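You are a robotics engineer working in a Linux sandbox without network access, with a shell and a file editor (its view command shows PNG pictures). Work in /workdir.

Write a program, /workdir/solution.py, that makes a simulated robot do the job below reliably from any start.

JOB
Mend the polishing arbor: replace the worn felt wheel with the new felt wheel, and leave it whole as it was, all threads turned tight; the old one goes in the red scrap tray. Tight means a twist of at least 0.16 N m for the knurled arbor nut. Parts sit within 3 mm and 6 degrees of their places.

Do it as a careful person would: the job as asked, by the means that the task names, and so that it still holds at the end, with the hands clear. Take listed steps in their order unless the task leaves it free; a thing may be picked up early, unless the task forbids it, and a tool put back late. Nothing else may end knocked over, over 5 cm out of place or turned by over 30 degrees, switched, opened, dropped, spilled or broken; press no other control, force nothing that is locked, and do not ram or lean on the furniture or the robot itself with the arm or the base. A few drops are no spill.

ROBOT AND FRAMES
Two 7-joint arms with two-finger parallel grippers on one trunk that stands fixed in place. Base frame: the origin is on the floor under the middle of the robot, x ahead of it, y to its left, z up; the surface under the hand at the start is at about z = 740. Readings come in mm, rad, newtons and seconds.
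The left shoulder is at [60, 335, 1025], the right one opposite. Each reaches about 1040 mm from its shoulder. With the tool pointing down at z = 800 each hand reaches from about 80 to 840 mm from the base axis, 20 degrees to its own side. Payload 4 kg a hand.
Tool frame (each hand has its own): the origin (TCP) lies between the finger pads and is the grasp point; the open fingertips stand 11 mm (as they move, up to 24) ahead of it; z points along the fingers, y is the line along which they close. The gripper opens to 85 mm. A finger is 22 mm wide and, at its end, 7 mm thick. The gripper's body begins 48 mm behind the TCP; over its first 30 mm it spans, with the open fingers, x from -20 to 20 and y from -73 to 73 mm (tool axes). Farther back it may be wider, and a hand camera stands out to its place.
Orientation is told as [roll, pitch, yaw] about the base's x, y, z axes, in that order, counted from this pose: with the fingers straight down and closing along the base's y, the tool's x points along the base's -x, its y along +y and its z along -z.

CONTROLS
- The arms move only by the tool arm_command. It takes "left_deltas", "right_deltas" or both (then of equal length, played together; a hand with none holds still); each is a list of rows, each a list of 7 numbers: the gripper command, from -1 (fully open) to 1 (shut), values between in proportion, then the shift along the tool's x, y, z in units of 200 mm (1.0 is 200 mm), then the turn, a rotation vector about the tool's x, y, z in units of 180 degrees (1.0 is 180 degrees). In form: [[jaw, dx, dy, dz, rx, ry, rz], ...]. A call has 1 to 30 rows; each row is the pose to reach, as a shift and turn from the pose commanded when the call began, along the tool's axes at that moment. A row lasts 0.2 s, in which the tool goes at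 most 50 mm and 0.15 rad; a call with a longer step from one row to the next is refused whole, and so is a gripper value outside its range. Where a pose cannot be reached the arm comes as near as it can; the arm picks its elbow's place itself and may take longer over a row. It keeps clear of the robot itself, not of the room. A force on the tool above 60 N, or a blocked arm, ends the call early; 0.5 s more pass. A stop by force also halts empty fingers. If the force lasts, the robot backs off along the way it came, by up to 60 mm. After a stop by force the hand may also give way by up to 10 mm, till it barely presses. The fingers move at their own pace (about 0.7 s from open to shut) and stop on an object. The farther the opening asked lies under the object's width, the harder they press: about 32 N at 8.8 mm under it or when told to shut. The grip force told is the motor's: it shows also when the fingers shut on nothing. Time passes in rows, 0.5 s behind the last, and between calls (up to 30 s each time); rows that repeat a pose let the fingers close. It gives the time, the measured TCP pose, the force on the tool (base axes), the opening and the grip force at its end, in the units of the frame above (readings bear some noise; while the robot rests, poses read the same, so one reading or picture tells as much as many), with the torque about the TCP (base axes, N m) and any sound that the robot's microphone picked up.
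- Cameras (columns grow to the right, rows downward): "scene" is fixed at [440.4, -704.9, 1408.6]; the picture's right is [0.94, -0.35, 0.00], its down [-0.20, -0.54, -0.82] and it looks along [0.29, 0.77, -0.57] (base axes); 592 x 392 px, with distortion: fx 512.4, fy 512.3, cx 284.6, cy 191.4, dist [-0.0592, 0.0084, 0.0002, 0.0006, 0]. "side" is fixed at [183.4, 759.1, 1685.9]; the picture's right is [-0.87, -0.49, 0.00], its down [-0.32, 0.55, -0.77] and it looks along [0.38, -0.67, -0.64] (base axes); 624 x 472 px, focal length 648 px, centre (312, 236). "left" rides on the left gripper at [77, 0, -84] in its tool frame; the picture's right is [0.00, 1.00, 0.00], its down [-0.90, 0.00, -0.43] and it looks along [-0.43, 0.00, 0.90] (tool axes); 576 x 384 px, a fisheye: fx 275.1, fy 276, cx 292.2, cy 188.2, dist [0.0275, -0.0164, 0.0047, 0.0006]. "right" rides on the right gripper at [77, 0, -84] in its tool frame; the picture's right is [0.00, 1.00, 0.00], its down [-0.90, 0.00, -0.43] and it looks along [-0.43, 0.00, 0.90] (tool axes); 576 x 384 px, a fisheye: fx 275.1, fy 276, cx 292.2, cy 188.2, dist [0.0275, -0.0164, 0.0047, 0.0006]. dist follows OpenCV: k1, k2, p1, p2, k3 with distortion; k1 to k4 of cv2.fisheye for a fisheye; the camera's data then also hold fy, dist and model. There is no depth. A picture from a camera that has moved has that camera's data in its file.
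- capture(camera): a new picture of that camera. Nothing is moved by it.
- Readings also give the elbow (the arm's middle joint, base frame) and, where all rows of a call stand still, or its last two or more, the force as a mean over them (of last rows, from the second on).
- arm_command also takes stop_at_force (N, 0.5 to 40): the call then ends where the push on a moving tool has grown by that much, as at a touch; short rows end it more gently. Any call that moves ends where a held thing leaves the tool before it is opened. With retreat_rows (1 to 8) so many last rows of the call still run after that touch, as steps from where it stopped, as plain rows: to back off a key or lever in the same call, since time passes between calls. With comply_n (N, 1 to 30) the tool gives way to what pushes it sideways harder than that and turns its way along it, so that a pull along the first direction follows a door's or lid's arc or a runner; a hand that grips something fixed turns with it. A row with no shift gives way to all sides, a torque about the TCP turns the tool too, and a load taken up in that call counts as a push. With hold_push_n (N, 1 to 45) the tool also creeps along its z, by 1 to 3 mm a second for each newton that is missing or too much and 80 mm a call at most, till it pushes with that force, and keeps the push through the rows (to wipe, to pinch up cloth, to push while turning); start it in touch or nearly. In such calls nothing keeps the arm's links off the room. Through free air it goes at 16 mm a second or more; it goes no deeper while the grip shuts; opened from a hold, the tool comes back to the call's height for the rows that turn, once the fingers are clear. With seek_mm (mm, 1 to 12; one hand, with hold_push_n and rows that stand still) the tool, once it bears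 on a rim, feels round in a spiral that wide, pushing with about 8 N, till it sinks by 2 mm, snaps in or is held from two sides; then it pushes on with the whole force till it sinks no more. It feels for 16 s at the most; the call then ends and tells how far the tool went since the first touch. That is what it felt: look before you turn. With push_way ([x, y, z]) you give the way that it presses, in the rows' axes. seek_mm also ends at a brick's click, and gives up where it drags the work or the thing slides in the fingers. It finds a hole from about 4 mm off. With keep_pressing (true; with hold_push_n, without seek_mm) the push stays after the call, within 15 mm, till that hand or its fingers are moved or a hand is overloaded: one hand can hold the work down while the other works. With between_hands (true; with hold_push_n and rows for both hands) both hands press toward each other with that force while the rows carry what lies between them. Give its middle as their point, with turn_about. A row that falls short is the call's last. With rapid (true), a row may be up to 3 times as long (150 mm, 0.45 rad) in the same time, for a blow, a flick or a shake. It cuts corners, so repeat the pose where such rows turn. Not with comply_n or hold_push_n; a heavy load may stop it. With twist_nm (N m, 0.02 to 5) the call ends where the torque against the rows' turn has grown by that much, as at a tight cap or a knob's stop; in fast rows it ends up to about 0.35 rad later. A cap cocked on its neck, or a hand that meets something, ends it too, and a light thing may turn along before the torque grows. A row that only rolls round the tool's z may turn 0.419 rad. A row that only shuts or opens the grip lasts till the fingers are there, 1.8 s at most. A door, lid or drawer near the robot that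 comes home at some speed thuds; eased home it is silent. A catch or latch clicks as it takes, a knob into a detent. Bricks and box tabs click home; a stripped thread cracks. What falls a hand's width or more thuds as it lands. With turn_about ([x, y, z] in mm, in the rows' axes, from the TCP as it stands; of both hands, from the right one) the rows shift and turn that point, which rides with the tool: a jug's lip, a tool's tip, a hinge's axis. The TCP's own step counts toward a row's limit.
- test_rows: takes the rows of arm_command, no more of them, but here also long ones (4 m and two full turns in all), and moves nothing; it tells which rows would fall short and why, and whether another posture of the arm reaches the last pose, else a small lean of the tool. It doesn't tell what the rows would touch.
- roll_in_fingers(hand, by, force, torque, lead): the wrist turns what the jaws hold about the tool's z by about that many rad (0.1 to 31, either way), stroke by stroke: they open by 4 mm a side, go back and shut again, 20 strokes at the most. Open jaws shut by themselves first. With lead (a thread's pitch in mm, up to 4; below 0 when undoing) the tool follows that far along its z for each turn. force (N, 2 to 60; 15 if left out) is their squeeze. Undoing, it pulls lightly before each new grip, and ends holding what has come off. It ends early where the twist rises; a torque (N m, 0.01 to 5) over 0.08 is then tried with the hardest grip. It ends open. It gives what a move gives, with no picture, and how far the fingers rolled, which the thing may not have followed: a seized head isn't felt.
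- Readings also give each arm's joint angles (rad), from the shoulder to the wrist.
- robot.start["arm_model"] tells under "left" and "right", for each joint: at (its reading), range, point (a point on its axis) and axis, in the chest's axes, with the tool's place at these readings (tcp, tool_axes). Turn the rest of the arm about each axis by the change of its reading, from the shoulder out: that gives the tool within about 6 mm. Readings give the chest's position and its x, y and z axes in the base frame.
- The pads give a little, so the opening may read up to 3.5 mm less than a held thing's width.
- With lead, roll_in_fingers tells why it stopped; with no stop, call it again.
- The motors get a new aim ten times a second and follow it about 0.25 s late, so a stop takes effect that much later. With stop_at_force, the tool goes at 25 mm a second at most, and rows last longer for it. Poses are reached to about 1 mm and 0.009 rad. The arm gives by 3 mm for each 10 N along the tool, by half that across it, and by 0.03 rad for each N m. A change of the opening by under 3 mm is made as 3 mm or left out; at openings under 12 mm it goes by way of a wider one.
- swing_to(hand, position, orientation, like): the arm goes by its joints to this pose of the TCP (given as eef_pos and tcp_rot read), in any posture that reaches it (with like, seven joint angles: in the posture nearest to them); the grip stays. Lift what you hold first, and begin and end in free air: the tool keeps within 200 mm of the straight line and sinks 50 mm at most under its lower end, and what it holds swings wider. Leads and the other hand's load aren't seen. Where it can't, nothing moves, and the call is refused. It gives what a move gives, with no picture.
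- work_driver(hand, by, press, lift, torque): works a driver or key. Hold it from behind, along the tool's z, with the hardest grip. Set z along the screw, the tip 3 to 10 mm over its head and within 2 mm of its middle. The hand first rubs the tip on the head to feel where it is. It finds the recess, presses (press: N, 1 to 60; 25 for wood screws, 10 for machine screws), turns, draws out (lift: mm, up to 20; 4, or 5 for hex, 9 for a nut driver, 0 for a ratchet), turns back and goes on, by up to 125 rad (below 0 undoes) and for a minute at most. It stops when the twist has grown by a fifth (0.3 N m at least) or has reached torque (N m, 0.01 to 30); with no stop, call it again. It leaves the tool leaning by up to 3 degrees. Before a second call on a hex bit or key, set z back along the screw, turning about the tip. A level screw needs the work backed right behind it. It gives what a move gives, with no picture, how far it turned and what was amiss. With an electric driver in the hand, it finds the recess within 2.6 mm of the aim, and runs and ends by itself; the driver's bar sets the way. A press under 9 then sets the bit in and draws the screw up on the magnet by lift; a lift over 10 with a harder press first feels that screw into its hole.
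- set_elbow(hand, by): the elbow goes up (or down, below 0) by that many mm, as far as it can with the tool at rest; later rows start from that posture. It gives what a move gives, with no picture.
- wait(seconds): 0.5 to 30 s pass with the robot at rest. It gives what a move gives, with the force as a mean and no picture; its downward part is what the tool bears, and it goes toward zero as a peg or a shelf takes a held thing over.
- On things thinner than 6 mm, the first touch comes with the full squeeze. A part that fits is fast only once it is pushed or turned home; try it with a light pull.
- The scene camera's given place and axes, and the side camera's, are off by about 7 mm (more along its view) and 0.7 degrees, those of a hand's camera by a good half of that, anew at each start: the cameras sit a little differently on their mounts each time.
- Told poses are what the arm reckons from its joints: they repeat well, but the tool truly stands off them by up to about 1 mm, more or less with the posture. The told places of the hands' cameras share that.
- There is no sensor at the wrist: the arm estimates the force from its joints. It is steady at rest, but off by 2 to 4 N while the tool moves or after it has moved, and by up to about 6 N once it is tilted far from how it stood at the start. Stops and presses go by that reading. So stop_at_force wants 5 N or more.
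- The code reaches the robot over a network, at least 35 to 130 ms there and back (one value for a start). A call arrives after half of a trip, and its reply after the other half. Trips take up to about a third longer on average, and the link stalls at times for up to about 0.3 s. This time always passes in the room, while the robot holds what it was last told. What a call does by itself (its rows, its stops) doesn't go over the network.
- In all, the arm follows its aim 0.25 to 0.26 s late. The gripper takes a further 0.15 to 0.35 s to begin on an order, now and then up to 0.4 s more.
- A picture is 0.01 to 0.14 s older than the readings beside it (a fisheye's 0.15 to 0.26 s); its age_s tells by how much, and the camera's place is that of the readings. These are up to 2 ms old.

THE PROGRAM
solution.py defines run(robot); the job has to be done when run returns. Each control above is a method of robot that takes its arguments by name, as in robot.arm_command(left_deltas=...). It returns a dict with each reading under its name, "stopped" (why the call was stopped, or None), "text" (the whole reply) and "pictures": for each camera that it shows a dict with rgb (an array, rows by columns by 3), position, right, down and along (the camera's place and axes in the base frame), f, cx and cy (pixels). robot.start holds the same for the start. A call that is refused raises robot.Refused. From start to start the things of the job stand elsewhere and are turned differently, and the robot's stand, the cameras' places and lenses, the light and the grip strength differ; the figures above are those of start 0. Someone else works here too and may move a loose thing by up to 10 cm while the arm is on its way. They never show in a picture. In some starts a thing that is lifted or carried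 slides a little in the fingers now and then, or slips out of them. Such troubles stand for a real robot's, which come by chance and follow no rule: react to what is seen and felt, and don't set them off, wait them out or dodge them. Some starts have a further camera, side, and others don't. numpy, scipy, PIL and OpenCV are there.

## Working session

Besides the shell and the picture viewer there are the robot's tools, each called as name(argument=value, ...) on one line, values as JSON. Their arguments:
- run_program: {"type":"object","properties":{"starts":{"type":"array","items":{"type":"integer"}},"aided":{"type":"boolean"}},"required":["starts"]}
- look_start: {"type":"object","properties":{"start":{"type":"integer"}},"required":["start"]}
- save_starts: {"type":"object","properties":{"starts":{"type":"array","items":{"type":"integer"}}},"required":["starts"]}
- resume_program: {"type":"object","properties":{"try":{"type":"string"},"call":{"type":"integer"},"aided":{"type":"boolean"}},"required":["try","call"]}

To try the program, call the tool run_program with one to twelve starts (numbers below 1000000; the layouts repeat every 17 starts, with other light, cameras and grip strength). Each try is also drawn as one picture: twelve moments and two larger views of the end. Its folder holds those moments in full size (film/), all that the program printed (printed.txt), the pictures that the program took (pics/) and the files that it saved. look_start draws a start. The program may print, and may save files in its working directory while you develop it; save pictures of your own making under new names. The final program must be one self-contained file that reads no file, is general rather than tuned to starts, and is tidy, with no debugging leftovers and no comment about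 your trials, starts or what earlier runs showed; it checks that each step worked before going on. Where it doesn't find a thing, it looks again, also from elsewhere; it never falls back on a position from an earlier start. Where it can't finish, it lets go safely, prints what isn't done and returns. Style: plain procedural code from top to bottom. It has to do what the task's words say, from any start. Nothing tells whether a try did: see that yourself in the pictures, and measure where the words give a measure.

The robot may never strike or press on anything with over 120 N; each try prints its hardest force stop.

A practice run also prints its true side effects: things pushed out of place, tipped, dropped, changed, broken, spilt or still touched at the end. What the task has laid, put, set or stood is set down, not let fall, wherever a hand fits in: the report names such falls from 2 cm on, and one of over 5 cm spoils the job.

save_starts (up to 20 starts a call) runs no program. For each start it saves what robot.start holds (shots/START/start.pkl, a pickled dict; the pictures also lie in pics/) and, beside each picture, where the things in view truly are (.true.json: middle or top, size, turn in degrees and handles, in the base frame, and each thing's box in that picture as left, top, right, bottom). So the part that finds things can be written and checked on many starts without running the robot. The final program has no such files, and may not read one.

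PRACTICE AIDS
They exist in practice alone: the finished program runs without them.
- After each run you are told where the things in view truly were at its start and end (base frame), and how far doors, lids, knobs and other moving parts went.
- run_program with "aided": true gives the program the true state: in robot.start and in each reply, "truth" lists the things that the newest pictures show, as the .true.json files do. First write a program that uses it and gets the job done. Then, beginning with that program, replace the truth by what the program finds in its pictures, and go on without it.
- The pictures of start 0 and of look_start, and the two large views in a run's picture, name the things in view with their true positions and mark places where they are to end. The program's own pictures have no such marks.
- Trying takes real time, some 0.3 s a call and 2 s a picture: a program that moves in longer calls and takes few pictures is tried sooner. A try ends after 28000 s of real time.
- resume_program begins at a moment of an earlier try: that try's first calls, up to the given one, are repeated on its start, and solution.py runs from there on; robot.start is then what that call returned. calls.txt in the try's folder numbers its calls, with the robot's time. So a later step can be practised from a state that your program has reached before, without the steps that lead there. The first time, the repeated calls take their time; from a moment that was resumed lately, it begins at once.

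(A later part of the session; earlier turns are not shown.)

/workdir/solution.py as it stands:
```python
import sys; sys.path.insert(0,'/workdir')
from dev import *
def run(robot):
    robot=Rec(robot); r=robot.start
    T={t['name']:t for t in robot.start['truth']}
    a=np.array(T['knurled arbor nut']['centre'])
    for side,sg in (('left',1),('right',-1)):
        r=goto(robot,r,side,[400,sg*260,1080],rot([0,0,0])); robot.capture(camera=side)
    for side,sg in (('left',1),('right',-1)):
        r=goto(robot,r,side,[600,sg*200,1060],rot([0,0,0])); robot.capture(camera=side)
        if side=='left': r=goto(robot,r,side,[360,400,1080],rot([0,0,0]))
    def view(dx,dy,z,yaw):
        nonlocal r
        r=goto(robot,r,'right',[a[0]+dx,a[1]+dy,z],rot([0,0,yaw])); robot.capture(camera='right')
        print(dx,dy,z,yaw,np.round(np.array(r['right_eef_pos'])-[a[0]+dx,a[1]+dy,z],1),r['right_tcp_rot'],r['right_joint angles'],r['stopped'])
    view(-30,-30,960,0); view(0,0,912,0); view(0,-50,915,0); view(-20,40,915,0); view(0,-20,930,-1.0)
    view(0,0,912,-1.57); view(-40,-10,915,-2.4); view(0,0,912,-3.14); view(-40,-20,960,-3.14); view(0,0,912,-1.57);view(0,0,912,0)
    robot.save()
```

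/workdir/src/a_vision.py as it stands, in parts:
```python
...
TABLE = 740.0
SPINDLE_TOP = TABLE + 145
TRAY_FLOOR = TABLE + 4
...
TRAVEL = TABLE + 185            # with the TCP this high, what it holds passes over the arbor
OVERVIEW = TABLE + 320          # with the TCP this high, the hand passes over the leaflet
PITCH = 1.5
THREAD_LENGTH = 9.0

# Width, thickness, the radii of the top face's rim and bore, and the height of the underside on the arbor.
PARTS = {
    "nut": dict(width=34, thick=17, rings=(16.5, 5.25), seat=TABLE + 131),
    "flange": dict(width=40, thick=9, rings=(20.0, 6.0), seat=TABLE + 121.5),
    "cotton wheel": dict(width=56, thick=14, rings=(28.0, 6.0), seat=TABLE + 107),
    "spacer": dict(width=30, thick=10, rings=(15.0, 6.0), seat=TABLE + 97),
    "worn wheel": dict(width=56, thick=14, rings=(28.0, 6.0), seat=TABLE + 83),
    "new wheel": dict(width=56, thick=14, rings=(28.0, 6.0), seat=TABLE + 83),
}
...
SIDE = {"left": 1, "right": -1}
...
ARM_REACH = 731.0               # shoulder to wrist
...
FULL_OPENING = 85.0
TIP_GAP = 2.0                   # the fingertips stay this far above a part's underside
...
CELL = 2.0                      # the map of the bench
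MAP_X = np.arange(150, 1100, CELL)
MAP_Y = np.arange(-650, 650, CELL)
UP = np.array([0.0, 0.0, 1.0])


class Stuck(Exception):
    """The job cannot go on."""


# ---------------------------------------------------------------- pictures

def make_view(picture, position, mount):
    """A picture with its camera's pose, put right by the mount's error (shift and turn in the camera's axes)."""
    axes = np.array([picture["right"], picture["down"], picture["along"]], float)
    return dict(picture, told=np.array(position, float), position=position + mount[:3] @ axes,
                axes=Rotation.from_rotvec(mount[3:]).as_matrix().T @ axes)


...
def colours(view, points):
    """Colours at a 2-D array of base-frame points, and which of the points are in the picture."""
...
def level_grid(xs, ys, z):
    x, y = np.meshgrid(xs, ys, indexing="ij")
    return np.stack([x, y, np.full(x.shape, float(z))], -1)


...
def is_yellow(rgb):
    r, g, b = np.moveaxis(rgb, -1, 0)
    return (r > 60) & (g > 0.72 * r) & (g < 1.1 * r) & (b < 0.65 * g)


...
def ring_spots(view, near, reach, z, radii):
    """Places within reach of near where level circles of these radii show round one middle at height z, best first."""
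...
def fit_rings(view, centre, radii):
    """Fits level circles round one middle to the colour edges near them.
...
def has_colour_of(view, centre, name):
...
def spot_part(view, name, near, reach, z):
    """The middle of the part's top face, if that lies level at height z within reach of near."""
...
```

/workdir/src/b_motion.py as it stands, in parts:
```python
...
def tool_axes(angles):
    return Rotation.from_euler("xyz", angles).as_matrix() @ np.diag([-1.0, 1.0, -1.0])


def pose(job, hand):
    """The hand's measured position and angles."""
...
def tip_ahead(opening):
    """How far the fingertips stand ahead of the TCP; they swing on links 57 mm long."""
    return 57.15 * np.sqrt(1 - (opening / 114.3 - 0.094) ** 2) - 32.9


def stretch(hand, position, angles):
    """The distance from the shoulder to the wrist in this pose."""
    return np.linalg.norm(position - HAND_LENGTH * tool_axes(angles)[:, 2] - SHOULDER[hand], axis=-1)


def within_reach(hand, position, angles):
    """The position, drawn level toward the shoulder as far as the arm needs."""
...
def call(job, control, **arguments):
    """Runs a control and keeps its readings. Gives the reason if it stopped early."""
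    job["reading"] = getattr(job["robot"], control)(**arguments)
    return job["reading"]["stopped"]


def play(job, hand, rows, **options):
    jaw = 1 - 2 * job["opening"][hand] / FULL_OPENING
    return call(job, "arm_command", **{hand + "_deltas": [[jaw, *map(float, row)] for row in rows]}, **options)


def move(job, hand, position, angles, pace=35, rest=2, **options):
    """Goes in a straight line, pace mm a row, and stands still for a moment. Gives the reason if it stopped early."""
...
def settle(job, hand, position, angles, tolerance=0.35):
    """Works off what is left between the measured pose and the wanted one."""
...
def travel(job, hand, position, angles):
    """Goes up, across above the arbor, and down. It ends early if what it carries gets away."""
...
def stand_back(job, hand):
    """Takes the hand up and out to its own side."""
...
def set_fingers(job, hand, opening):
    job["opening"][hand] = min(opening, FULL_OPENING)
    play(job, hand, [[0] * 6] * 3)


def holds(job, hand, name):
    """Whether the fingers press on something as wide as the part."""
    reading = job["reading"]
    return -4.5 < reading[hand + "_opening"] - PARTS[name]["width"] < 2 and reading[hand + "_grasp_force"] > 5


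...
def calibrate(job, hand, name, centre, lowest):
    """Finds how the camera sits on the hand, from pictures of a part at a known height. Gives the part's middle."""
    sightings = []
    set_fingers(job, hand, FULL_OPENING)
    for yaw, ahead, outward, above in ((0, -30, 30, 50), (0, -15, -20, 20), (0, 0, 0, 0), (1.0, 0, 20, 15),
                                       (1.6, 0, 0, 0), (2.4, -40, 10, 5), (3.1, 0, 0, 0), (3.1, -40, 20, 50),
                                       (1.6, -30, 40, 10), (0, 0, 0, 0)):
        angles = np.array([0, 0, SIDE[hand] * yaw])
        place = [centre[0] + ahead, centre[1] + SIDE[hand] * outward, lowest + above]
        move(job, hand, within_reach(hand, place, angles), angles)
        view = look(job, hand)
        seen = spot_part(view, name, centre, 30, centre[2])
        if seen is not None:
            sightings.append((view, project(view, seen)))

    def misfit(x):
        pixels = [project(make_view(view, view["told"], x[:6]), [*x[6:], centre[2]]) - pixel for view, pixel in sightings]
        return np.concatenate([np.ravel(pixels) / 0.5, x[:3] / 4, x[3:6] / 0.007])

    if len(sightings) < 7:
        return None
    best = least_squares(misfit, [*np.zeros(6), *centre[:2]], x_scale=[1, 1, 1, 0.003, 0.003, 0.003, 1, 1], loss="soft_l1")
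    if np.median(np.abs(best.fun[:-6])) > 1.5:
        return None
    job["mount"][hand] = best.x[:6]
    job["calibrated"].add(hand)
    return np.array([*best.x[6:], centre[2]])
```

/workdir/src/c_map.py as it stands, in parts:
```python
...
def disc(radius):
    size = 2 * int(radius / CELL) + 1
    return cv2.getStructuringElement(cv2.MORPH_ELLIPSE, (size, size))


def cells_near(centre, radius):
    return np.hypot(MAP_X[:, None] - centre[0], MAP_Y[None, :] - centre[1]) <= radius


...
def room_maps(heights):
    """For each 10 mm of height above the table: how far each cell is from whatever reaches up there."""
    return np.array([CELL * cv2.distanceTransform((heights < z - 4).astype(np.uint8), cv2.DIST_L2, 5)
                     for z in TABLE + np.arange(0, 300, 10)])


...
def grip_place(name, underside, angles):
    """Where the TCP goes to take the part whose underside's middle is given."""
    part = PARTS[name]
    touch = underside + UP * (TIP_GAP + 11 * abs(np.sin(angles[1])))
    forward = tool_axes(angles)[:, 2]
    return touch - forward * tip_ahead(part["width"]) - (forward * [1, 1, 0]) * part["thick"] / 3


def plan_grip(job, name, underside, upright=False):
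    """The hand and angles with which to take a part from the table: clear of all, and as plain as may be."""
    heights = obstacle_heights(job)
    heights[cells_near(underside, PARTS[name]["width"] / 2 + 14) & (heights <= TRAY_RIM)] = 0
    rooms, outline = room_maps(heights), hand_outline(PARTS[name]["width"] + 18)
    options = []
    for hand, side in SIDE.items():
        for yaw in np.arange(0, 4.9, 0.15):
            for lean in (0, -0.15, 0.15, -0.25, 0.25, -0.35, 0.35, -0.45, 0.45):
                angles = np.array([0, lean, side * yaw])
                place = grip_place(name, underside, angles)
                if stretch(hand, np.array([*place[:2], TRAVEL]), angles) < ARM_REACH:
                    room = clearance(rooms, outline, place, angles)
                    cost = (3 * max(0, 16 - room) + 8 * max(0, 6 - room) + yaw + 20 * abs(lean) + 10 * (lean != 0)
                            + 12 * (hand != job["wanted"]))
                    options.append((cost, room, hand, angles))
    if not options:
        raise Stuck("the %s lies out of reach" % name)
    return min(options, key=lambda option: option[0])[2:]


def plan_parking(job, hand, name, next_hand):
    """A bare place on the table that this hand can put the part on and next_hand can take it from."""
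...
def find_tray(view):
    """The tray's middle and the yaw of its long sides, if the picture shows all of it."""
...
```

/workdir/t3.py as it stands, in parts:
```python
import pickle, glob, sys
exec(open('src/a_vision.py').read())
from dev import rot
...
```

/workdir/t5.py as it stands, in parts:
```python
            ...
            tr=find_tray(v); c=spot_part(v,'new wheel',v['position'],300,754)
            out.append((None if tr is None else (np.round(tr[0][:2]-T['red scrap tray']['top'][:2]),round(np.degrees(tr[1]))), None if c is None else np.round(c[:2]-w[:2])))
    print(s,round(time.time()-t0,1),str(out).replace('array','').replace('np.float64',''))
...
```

View /workdir/v/a.png

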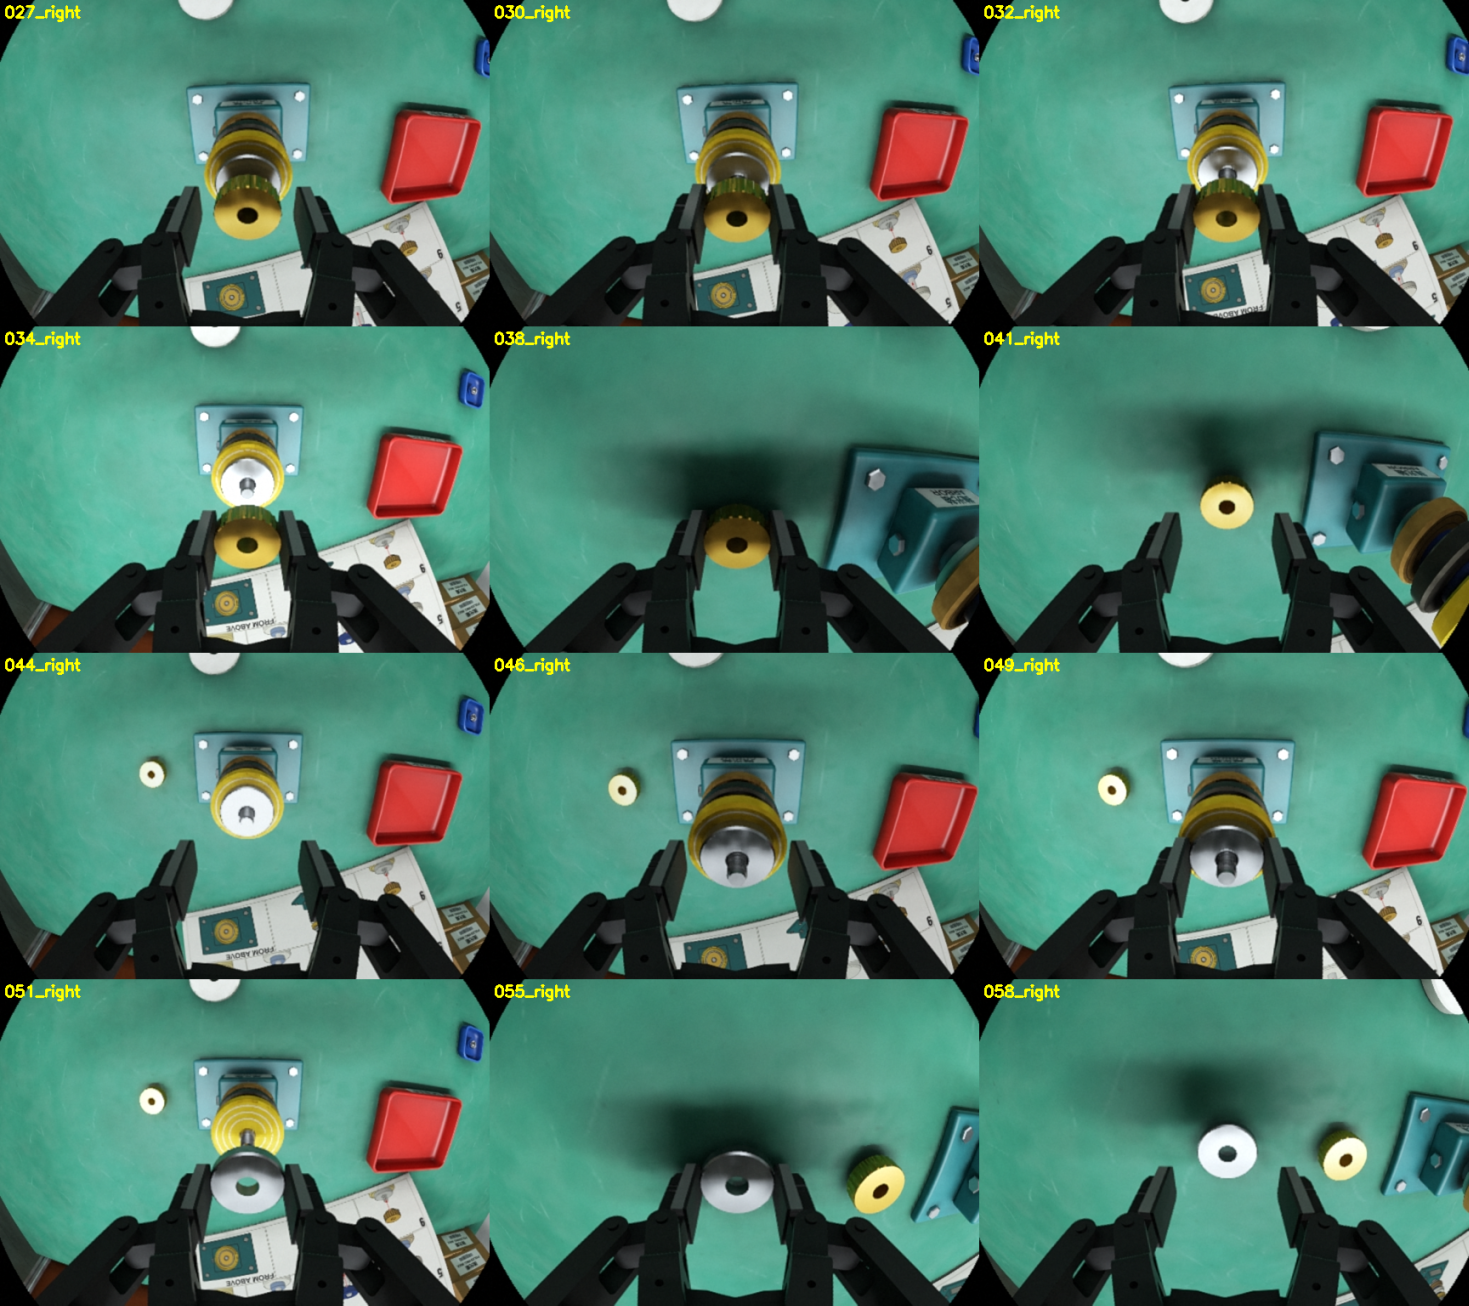

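View /workdir/v/b.png

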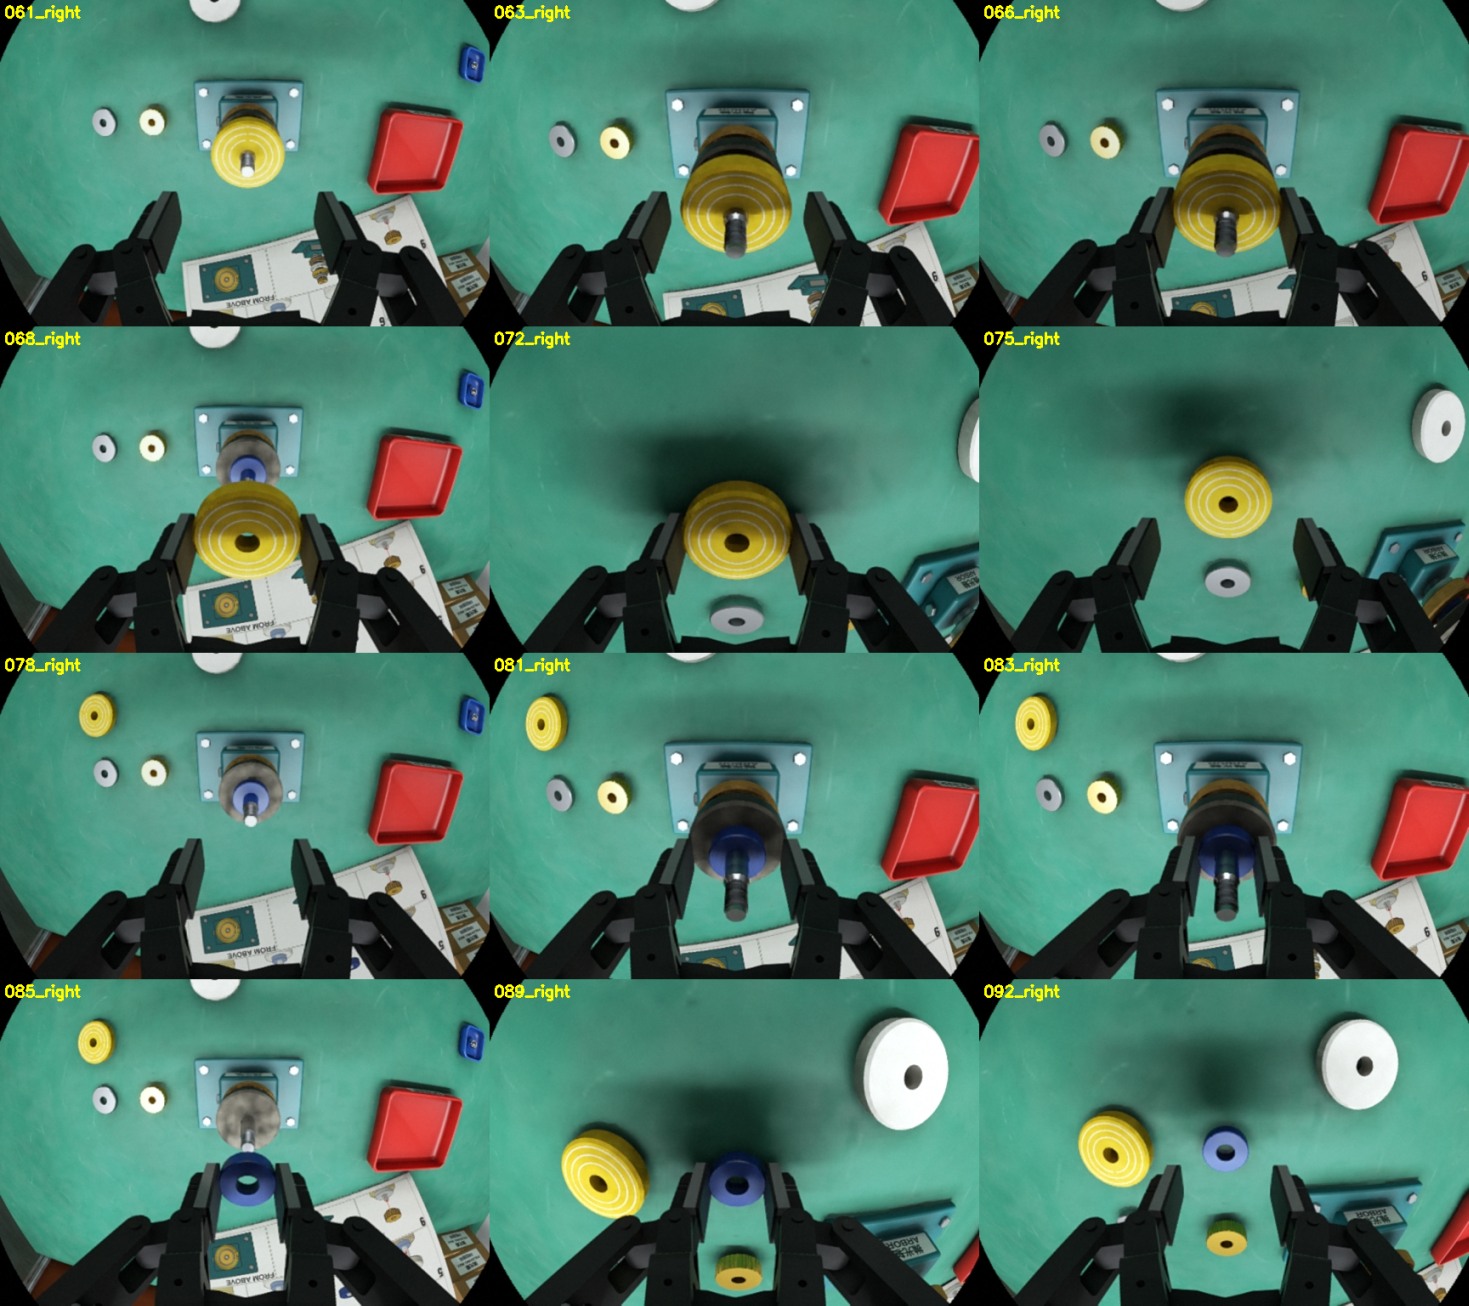

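```bash
cd /workdir; cat > src/d_job.py <<'EOF'


# ---------------------------------------------------------------- finding things

def seat_of(job, name):
    return np.array([*job["arbor"], PARTS[name]["seat"]])


def survey(job):
    """Looks over the bench with both hands. Gives the places where the yellow wheel may be, likeliest first."""
    views = [make_view(picture, picture["position"], np.zeros(6))
             for camera, picture in job["robot"].start["pictures"].items() if camera not in SIDE]
    for hand, side in SIDE.items():
        for ahead, outward in ((400, 260), (600, 200)):
            travel(job, hand, [ahead, side * outward, OVERVIEW], UPRIGHT)
            views.append(look(job, hand))
    grid = level_grid(MAP_X, MAP_Y, PARTS["cotton wheel"]["seat"] + 10)
    votes = np.zeros(grid.shape[:2], np.float32)
    for view in views:
        rgb, inside = colours(view, grid)
        votes += np.minimum(cv2.GaussianBlur((is_yellow(rgb) & inside).astype(np.float32), (0, 0), 9), 0.35)
    votes = cv2.GaussianBlur(votes, (0, 0), 4)
    peaks = (votes == cv2.dilate(votes, disc(50))) & (votes > 0.2)
    return grid[peaks][np.argsort(-votes[peaks])][:4]


def find_arbor(job):
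    """Finds the arbor by its nut, and calibrates the right camera on that."""
    top = PARTS["nut"]["seat"] + PARTS["nut"]["thick"]
    for guess in survey(job):
        for left in (0, -60, 60):
            travel(job, "right", [guess[0], guess[1] + left, OVERVIEW], UPRIGHT)
            nut = spot_part(look(job, "right"), "nut", guess, 40, top)
            if nut is not None:
                job["arbor"] = nut[:2]
                nut = calibrate(job, "right", "nut", nut, top + 24)
            if nut is not None:
                job["arbor"] = nut[:2]
                return
    raise Stuck("the arbor is nowhere to be seen")


def search(job, hand, name, centre, find):
    """Looks from above the centre, and then from all round it, till find(view) gives something."""
    for ahead, left, z in VIEWPOINTS:
        place = np.array([max(centre[0] + ahead, 300), np.clip(centre[1] + left, -450, 450), z])
        if SIDE[hand] * place[1] < -150:
            hand = "left" if place[1] > 0 else "right"
        travel(job, hand, place, UPRIGHT)
        found = find(look(job, hand))
        if found is not None:
            return found
    raise Stuck("the %s is nowhere to be seen" % name)


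def find_part(job, hand, name):
    """Finds a loose part, and notes the middle of its underside."""
    thick = PARTS[name]["thick"]
    top = search(job, hand, name, job["places"].get(name, job["arbor"]),
                 lambda view: spot_part(view, name, view["tcp"], 260, TABLE + thick))
    job["places"][name] = top - UP * thick


def find_scrap_tray(job, hand):
    job["tray"], _ = search(job, hand, "scrap tray", job["tray"], find_tray)


def on_arbor(job, name):
    """Looks whether the part is in its place on the spindle."""
    top = seat_of(job, name) + UP * PARTS[name]["thick"]
    there = False
    for yaw in (0, -1.2):
        travel(job, "right", [*job["arbor"], TRAVEL], np.array([0, 0, yaw]))
        there = shows_rim(look(job, "right"), name, top)
        if there:
            break
    job["mounted"] = [other for other in job["mounted"] if other != name] + [name] * there
    return there


def in_tray(job, hand):
    """Looks whether the worn wheel lies in the tray."""
    travel(job, hand, [*job["tray"][:2], TRAVEL + 30], UPRIGHT)
    view = look(job, hand)
    tray = find_tray(view)
    z = TRAY_FLOOR + PARTS["worn wheel"]["thick"]
    return tray is not None and spot_part(view, "worn wheel", tray[0], 50, z) is not None


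# ---------------------------------------------------------------- handling the parts

def lower(job, hand, position, angles):
    """Goes down gently till it bears. Gives how far above the position the hand then is."""
    for _ in range(3):
        before = pose(job, hand)[0][2]
        move(job, hand, position - 4 * UP, angles, pace=3, rest=0, stop_at_force=6)
        height = pose(job, hand)[0][2]
        if height < position[2] + 2 or height > before - 1:
            break
    return height - position[2]


def rise(job, hand, z, pace=35):
    here, angles = pose(job, hand)
    return move(job, hand, within_reach(hand, [*here[:2], max(z, here[2])], angles), angles, pace=pace, rest=0)


def let_go(job, hand, name, margin=16):
    set_fingers(job, hand, PARTS[name]["width"] + margin)
    job["load"] = None
    rise(job, hand, pose(job, hand)[0][2] + 20, pace=10)
    rise(job, hand, TRAVEL)


def note_load(job, hand, name, underside):
    """Notes where the underside of the held part is in the hand."""
    here, angles = pose(job, hand)
    job["load"] = dict(name=name, hand=hand, offset=(underside - here) @ tool_axes(angles), rim=None)


def place_for_load(job, underside, angles):
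    """Where the TCP goes to bring the held part's underside to this place."""
    return underside - tool_axes(angles) @ job["load"]["offset"]


def measure_load(job, hand):
    """Looks at the held part. Gives how far it is from where it was noted, sideways, and its rim's radius."""
    load = job["load"]
    view = look(job, hand)
    here, angles = pose(job, hand)
    top = here + tool_axes(angles) @ load["offset"] + UP * PARTS[load["name"]]["thick"]
    seen = spot_part(view, load["name"], top, 8, top[2])
    if seen is None:
        return None, None
    return seen - top, fit_rings(view, seen, PARTS[load["name"]]["rings"])[1][0]


def carries(job, hand, name):
    """Whether the part is still in the hand. If not, it is to be looked for below."""
    if job["load"] is not None and not holds(job, hand, name):
        job["places"][name] = np.array([*pose(job, hand)[0][:2], TABLE])
        job["load"] = None
        job["opening"][hand] = PARTS[name]["width"] + 16
        rise(job, hand, TRAVEL)
    return job["load"] is not None


def grip(job, hand, name, underside, angles):
    """Goes down round the part with open fingers and shuts them on it."""
    place = grip_place(name, underside, angles)
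    settle(job, hand, place + UP * (PARTS[name]["thick"] + 4), angles)
    if move(job, hand, place, angles, pace=5, stop_at_force=8) and pose(job, hand)[0][2] > place[2] + 2:
        rise(job, hand, TRAVEL)
        return False
    settle(job, hand, place, angles)
    set_fingers(job, hand, PARTS[name]["width"] - 8)
    if not holds(job, hand, name):
        let_go(job, hand, name)
        return False
    note_load(job, hand, name, underside)
    return True


def take_off(job, name):
    """Lifts a part off the spindle."""
    seat = seat_of(job, name)
    job["opening"]["right"] = PARTS[name]["width"] + 16
    travel(job, "right", [*seat[:2], SPINDLE_TOP + 30], UPRIGHT)
    if not grip(job, "right", name, seat, UPRIGHT):
        return False
    move(job, "right", place_for_load(job, np.array([*seat[:2], SPINDLE_TOP + 10]), UPRIGHT), UPRIGHT, pace=8)
    return carries(job, "right", name)


def pick_up(job, name, wanted):
    """Takes a part from the table, with the wanted hand if that can. Gives the hand that holds it."""
    thick = PARTS[name]["thick"]
    find_part(job, wanted, name)
    underside = job["places"][name]
    hand, angles = plan_grip(job, name, underside, wanted)
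    if hand not in job["calibrated"]:
        travel(job, hand, [*underside[:2], TRAVEL], UPRIGHT)
        calibrate(job, hand, name, underside + UP * thick, TRAVEL)
        return None
    job["opening"][hand] = PARTS[name]["width"] + 18
    travel(job, hand, grip_place(name, underside, angles) + UP * 45, angles)
    top = spot_part(look(job, hand), name, underside, 10, TABLE + thick)
    if top is None or not grip(job, hand, name, top - UP * thick, angles):
        rise(job, hand, TRAVEL)
        return None
    shift, rim = measure_load(job, hand)
    if shift is not None:
        note_load(job, hand, name, top - UP * thick + shift)
        job["load"]["rim"] = rim
    rise(job, hand, TABLE + 60, pace=10)
    return hand if carries(job, hand, name) else None


def park(job, hand, name, next_hand):
    """Sets the held part down on a bare place that next_hand reaches."""
    spot, angles = None, pose(job, hand)[1]
    for _ in range(4):
        earlier, spot = spot, plan_parking(job, hand, name, next_hand)
        if earlier is not None and np.linalg.norm(spot - earlier) < 12:
            break
        travel(job, hand, [*spot[:2], TRAVEL], angles)
        if not carries(job, hand, name):
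            return
        look(job, hand)
    place = place_for_load(job, spot, angles)
    travel(job, hand, place + UP * 22, angles)
    if carries(job, hand, name):
        lower(job, hand, place, angles)
        job["places"][name] = spot
        job["free"] &= ~cells_near(spot, PARTS[name]["width"] / 2)
        let_go(job, hand, name)


def over_spindle(job, name):
    """Brings the held part's bore over the spindle. False if it has moved in the fingers."""
    angles = pose(job, "right")[1]
    place = place_for_load(job, np.array([*job["arbor"], SPINDLE_TOP + 8]), angles)
    travel(job, "right", place, angles)
    if not carries(job, "right", name):
        return False
    settle(job, "right", place, angles)
    shift, rim = measure_load(job, "right")
    return (carries(job, "right", name) and shift is not None and job["load"]["rim"] is not None
            and np.linalg.norm(shift) < 0.8 and abs(rim / job["load"]["rim"] - 1) < 0.02)


def put_on(job, name):
    """Threads the held part down the spindle and lets go once it sits."""
    if not over_spindle(job, name):
        return
    angles = pose(job, "right")[1]
    place = place_for_load(job, seat_of(job, name), angles)
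    for _ in range(3):
        if lower(job, "right", place, angles) < 3:
            return let_go(job, "right", name)
        if not carries(job, "right", name):
            return
        play(job, "right", [[0] * 6] * 3, hold_push_n=8, seek_mm=3, push_way=list(-UP @ tool_axes(angles)))
        place[:2] = pose(job, "right")[0][:2]
    rise(job, "right", TRAVEL, pace=8)


def put_in_tray(job, hand):
    """Sets the worn wheel down in the middle of the tray, with the fingers along its length."""
    angles = pose(job, hand)[1]
    for z in (TRAVEL + 30, TRAVEL):
        travel(job, hand, [*job["tray"][:2], z], angles)
        tray = find_tray(look(job, hand))
        if not carries(job, hand, "worn wheel") or tray is None:
            return
        job["tray"] = tray[0]
        if angles[1] == 0 or abs(angles[1]) < 0.05:
            angles = np.array([0, 0, SIDE[hand] * ((SIDE[hand] * tray[1] + 0.3) % np.pi - 0.3)])
    place = place_for_load(job, job["tray"], angles)
    travel(job, hand, place + UP * 36, angles)
    if not carries(job, hand, "worn wheel"):
        return
    if lower(job, hand, place, angles) < 4:
        job["places"]["worn wheel"] = job["tray"]
        let_go(job, hand, "worn wheel", margin=9)
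    else:
        rise(job, hand, TRAVEL)


# ---------------------------------------------------------------- the nut

def roll_nut(job, way, torque):
    """One round of strokes on the nut, from a hand set square to the spindle. Gives why it stopped, if it did."""
    here, _ = pose(job, "right")
    job["opening"]["right"] = PARTS["nut"]["width"] + 16
    stopped = call(job, "roll_in_fingers", hand="right", by=way * 2 * np.pi, lead=way * PITCH, force=25, torque=torque)
    if not holds(job, "right", "nut"):
        here, angles = pose(job, "right")
        settle(job, "right", np.array([*job["arbor"], here[2]]), np.array([0, 0, angles[2]]))
    return stopped


def undo_nut(job):
    """Unscrews the nut and lifts it off."""
    angles = np.array([0, 0, -1.0])
    job["opening"]["right"] = PARTS["nut"]["width"] + 16
    travel(job, "right", [*job["arbor"], SPINDLE_TOP + 30], angles)
    settle(job, "right", grip_place("nut", seat_of(job, "nut"), angles), angles)
    for _ in range(12):
        roll_nut(job, -1, 0.6)
        if holds(job, "right", "nut"):
            job["opening"]["right"] = PARTS["nut"]["width"] - 8
            here, angles = pose(job, "right")
            note_load(job, "right", "nut", here - UP * (tip_ahead(PARTS["nut"]["width"]) + TIP_GAP))
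            rise(job, "right", TRAVEL, pace=8)
            return carries(job, "right", "nut")
    raise Stuck("the nut does not come off")


def screw_on(job):
    """Sets the held nut on the spindle and screws it down."""
    if not over_spindle(job, "nut"):
        return
    angles = pose(job, "right")[1]
    place = place_for_load(job, seat_of(job, "nut") + UP * THREAD_LENGTH, angles)
    if lower(job, "right", place, angles) > 2.5:
        rise(job, "right", TRAVEL, pace=8)
        return
    job["load"] = None
    for _ in range(9):
        if roll_nut(job, 1, 0.3):
            break
    rise(job, "right", TRAVEL, pace=10)


def mean_twist(job):
    twists = []
    for _ in range(8):
        play(job, "right", [[0, 0, 0, 0, 0, 0.02 / np.pi]])
        twists.append(job["reading"]["right_torque"][2])
    return np.mean(twists)


def tighten(job):
    """Turns the nut home with the hardest grip, and measures the twist against that of the empty wrist."""
    angles = np.array([0, 0, -0.2])
    for _ in range(4):
        job["opening"]["right"] = PARTS["nut"]["width"] + 16
        travel(job, "right", [*job["arbor"], SPINDLE_TOP + 30], angles)
        settle(job, "right", grip_place("nut", seat_of(job, "nut"), angles), angles)
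        play(job, "right", [[0, 0, 0, 0, 0, 0.1 / np.pi]])
        idle = mean_twist(job)
        set_fingers(job, "right", PARTS["nut"]["width"] - 12)
        play(job, "right", [[0, 0, 0, 0, 0, turn / np.pi] for turn in (0.04, 0.08, 0.12, 0.16)])
        twist = mean_twist(job) - idle
        let_go(job, "right", "nut")
        if twist > TIGHT:
            return
    raise Stuck("the nut does not come tight")


# ---------------------------------------------------------------- the job

def remove(job, name, next_hand):
    """Takes a part off the arbor and sets it on the table."""
    for _ in range(TRIES):
        if undo_nut(job) if name == "nut" else take_off(job, name):
            park(job, "right", name, next_hand)
        if not on_arbor(job, name):
            return
    raise Stuck("the %s does not come off the arbor" % name)


def scrap(job, wanted):
    """Takes the worn wheel from the table to the tray."""
    for _ in range(TRIES):
        hand = pick_up(job, "worn wheel", wanted)
        if hand is None:
            continue
        if hand == wanted:
            put_in_tray(job, hand)
        if carries(job, hand, "worn wheel"):
            park(job, hand, "worn wheel", wanted)
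            find_scrap_tray(job, wanted)
        elif in_tray(job, wanted):
            return
    raise Stuck("the worn wheel does not get into the tray")


def fit(job, name):
    """Takes a part from the table to its place on the arbor."""
    for _ in range(TRIES):
        hand = pick_up(job, name, "right")
        if hand is None:
            continue
        if hand == "right":
            screw_on(job) if name == "nut" else put_on(job, name)
        if carries(job, hand, name):
            park(job, hand, name, "right")
        elif on_arbor(job, name):
            return
    raise Stuck("the %s does not go on the arbor" % name)


def mend(job):
    """The whole job; each step is struck off job["to do"] once it is seen to be done."""
    find_arbor(job)
    find_part(job, "right", "new wheel")
    job["tray"] = np.array([*job["arbor"], TRAY_FLOOR]) + [0, 200, 0]
    find_scrap_tray(job, "left")
    tray_hand = min(SIDE, key=lambda hand: stretch(hand, job["tray"], UPRIGHT) > ARM_REACH - 30 or 0.5 * (hand == "left"))
    for name in ("nut", "flange", "cotton wheel", "spacer"):
        remove(job, name, "right")
    remove(job, "worn wheel", tray_hand)
    job["to do"].pop(0)
    scrap(job, tray_hand)
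    job["to do"].pop(0)
    for name in ("new wheel", "spacer", "cotton wheel", "flange", "nut"):
        fit(job, name)
        job["to do"].pop(0)
    tighten(job)
    job["to do"].pop(0)


def run(robot):
    job = {"robot": robot, "reading": robot.start, "active": "right", "load": None,
           "opening": {hand: FULL_OPENING for hand in SIDE}, "mount": {hand: np.zeros(6) for hand in SIDE},
           "calibrated": set(), "free": np.zeros((len(MAP_X), len(MAP_Y)), bool),
           "arbor": None, "tray": None, "places": {},
           "mounted": ["worn wheel", "spacer", "cotton wheel", "flange", "nut"],
           "to do": ["take the worn wheel off", "put the worn wheel in the tray", "fit the new wheel", "fit the spacer",
                     "fit the cotton wheel", "fit the flange", "fit the nut", "tighten the nut"]}
    try:
        mend(job)
        print("The arbor is mended and the worn wheel is in the scrap tray.")
    except (Stuck, robot.Refused) as trouble:
        print("Stopped: %s. Not done: %s." % (trouble, "; ".join(job["to do"])))
    stand_back(job, job["active"])
EOF
python - <<'EOF'
import re
s=open('src/a_vision.py').read()
s=s.replace('''THREAD_LENGTH = 9.0
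''','''THREAD_LENGTH = 9.0
TIGHT = 0.2
TRIES = 8
''')
s=s.replace('''UP = np.array([0.0, 0.0, 1.0])
''','''UP = np.array([0.0, 0.0, 1.0])
UPRIGHT = np.zeros(3)

# Where a hand looks from for a thing: ahead of and left of where it is thought to be, and how high.
VIEWPOINTS = ((0, 0, TRAVEL), (0, -110, OVERVIEW), (0, 110, OVERVIEW), (-130, 0, OVERVIEW), (-130, -250, OVERVIEW),
              (60, -250, OVERVIEW), (-260, 0, OVERVIEW), (-130, 250, OVERVIEW), (60, 250, OVERVIEW))
''')
s+='''

def shows_rim(view, name, top):
    """Whether the rim of the part's top face shows round this very place."""
    rim = PARTS[name]["rings"][0]
    for guess in ring_spots(view, top, 4, top[2], [rim]):
        centre, radii, shown = fit_rings(view, guess, [rim])
        if (np.linalg.norm(centre - top) < 2.2 and abs(radii[0] / rim - 1) < 0.05 and shown[0] > 0.4
                and has_colour_of(view, centre, name)):
            return True
    return False
'''
open('src/a_vision.py','w').write(s)
s=open('src/c_map.py').read()
s=s.replace('def plan_grip(job, name, underside, upright=False):','def plan_grip(job, name, underside, wanted):').replace('job["wanted"]','wanted')
s=s.replace('''np.array([CELL * cv2.distanceTransform((heights < z - 4).astype(np.uint8), cv2.DIST_L2, 5)
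''','''np.array([CELL * np.minimum(cv2.distanceTransform((heights < z - 4).astype(np.uint8), cv2.DIST_L2, 5), 200)
''')
open('src/c_map.py','w').write(s)
EOF
cat > src/z_debug.py <<'EOF'


# ---- development appendix
import pickle as _pk, time as _tm, traceback as _tb, functools as _ft
_log = open("trace.txt", "w")
_depth = [0]
_state = {"n": 0, "views": [], "truth": None, "calls": []}
def _f(x):
    if isinstance(x, dict): return "{..}" if len(x) > 5 else str({k: _f(v) for k, v in x.items()})
    if isinstance(x, (np.ndarray,)): return str(np.round(x, 2).tolist()) if x.size < 13 else "arr"
    if isinstance(x, (float, np.floating)): return "%.2f" % x
    if isinstance(x, (tuple, list)): return "(" + ",".join(_f(v) for v in x) + ")" if len(x) < 8 else "list"
    if callable(x): return "fn"
    return str(x)
def _w(s):
    _log.write("  " * _depth[0] + s + "\n"); _log.flush()
def _trace(name):
    fn = globals()[name]
    @_ft.wraps(fn)
    def g(*a, **k):
        short = name in _SHORT
        head = "%s(%s)" % (name, ", ".join(_f(x) for x in a if not isinstance(x, dict)))
        if not short: _w(head)
        _depth[0] += 1
        try: r = fn(*a, **k)
        finally: _depth[0] -= 1
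        if short: _w(head + " -> " + _f(r))
        elif r is not None: _w("-> " + _f(r))
        return r
    globals()[name] = g
_SHORT = "spot_part shows_rim find_tray plan_grip plan_parking".split()
for _n in _SHORT + ("survey find_arbor calibrate find_part find_scrap_tray on_arbor in_tray lower let_go measure_load grip take_off pick_up park over_spindle "
           "put_on put_in_tray roll_nut undo_nut screw_on mean_twist tighten remove scrap fit").split() + globals().get("_MORE", []):
    if _n in globals(): _trace(_n)
_look = look
def look(job, hand):
    v = _look(job, hand)
    _state["views"].append(dict(v, call=_state["n"], hand=hand, truth=_state["truth"]))
    return v
class _Robot:
    def __init__(s, r): s.r = r; s.start = r.start; s.Refused = r.Refused; s.seen = {}
    def __getattr__(s, n):
        def f(**kw):
            r = getattr(s.r, n)(**kw); _state["n"] += 1
            _state["calls"].append((n, kw, {k: v for k, v in r.items() if k != "pictures"}))
            if n == "capture":
                _state["truth"] = r.get("truth"); ch = []
                for t in r.get("truth") or []:
                    p = t.get("centre", t.get("top")); key = t["name"]
                    if key not in s.seen or np.abs(np.subtract(p, s.seen[key][0])).max() > 0.5 or t.get("tilt") != s.seen[key][1]:
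                        ch.append("%s %s t%s" % (key, p, t.get("tilt"))); s.seen[key] = (p, t.get("tilt"))
                _w("#%d capture %s %s" % (_state["n"], kw["camera"], " | ".join(ch)))
            else:
                h = kw.get("hand") or ("left" if "left_deltas" in kw else "right")
                opts = {k: v for k, v in kw.items() if k not in ("left_deltas", "right_deltas", "hand")}
                extra = " ".join(l for l in r["text"].split("\n") if not l.startswith(("left", "right", "chest", "t:", "stopped")))
                _w("#%d %.0fs %s %s %s %s F%s Tz%s o%s g%s %s %s %s" % (_state["n"], r["t"], n[:4], h[0], r[h + "_eef_pos"], r[h + "_tcp_rot"], r[h + "_contact_force"],
                   r[h + "_torque"][2], r[h + "_opening"], r[h + "_grasp_force"], _f(opts) if opts else "", "STOP " + r["stopped"] if r["stopped"] else "", extra))
            return r
        return f
_run = run
def run(robot):
    t0 = _tm.time()
    try: _run(_Robot(robot))
    except Exception:
        _w(_tb.format_exc()); print(_tb.format_exc()[-600:])
    finally:
        _pk.dump(_state, open("state.pkl", "wb")); _w("real %.0f s" % (_tm.time() - t0))
EOF
cat > build.sh <<'EOF'
#!/bin/bash
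cd /workdir
cat src/a_vision.py src/b_motion.py src/c_map.py src/d_job.py > lib.py
if [ "$1" = final ]; then cp lib.py solution.py; else cat lib.py src/z_debug.py > solution.py; fi
python -m pyflakes lib.py 2>/dev/null; python -c "import ast;ast.parse(open('solution.py').read())"; wc -l solution.py
EOF
chmod +x build.sh; ./build.sh
```

```text
990 solution.py
```

run_program(starts=[1], aided=true)

```text
start 1: the program ran to its end; ended at 535 s after 88 calls; force stops 0; side effects: none; picture: runs/008_start1/film.png
truly, at the start (base frame, mm): sisal wheel middle [600.0, -100.0, 806.0], turned -90.0 degrees; new felt wheel middle [459.0, -137.0, 747.0], turned 71.0 degrees; cotton wheel middle [600.0, -100.0, 854.0], turned -90.0 degrees; arbor flange middle [600.0, -100.0, 865.0], turned -90.0 degrees; knurled arbor nut middle [600.0, -100.0, 879.0], turned -90.0 degrees; worn felt wheel middle [600.0, -100.0, 830.0], turned -90.0 degrees; red scrap tray top [640.0, 150.0, 744.0], turned -90.0 degrees
truly, at the end (base frame, mm): sisal wheel middle [600.0, -100.0, 806.0], turned -90.0 degrees; new felt wheel middle [459.0, -137.0, 747.0], turned 71.0 degrees; cotton wheel middle [600.0, -100.0, 854.0], turned -90.0 degrees; arbor flange middle [600.0, -100.0, 865.0], turned -90.0 degrees; knurled arbor nut middle [600.0, -100.0, 888.0], turned -103.0 degrees; worn felt wheel middle [600.0, -100.0, 830.0], turned -90.0 degrees; red scrap tray top [640.0, 150.0, 744.0], turned -90.0 degrees; steel test ball middle [492.0, 242.0, 752.0], turned -91.0 degrees; odds tin middle [492.0, 242.0, 749.0], turned -91.0 degrees
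Stopped: the nut does not come off. Not done: take the worn wheel off; put the worn wheel in the tray; fit the new wheel; fit the spacer; fit the cotton wheel; fit the flange; fit the nut; tighten the nut.
```

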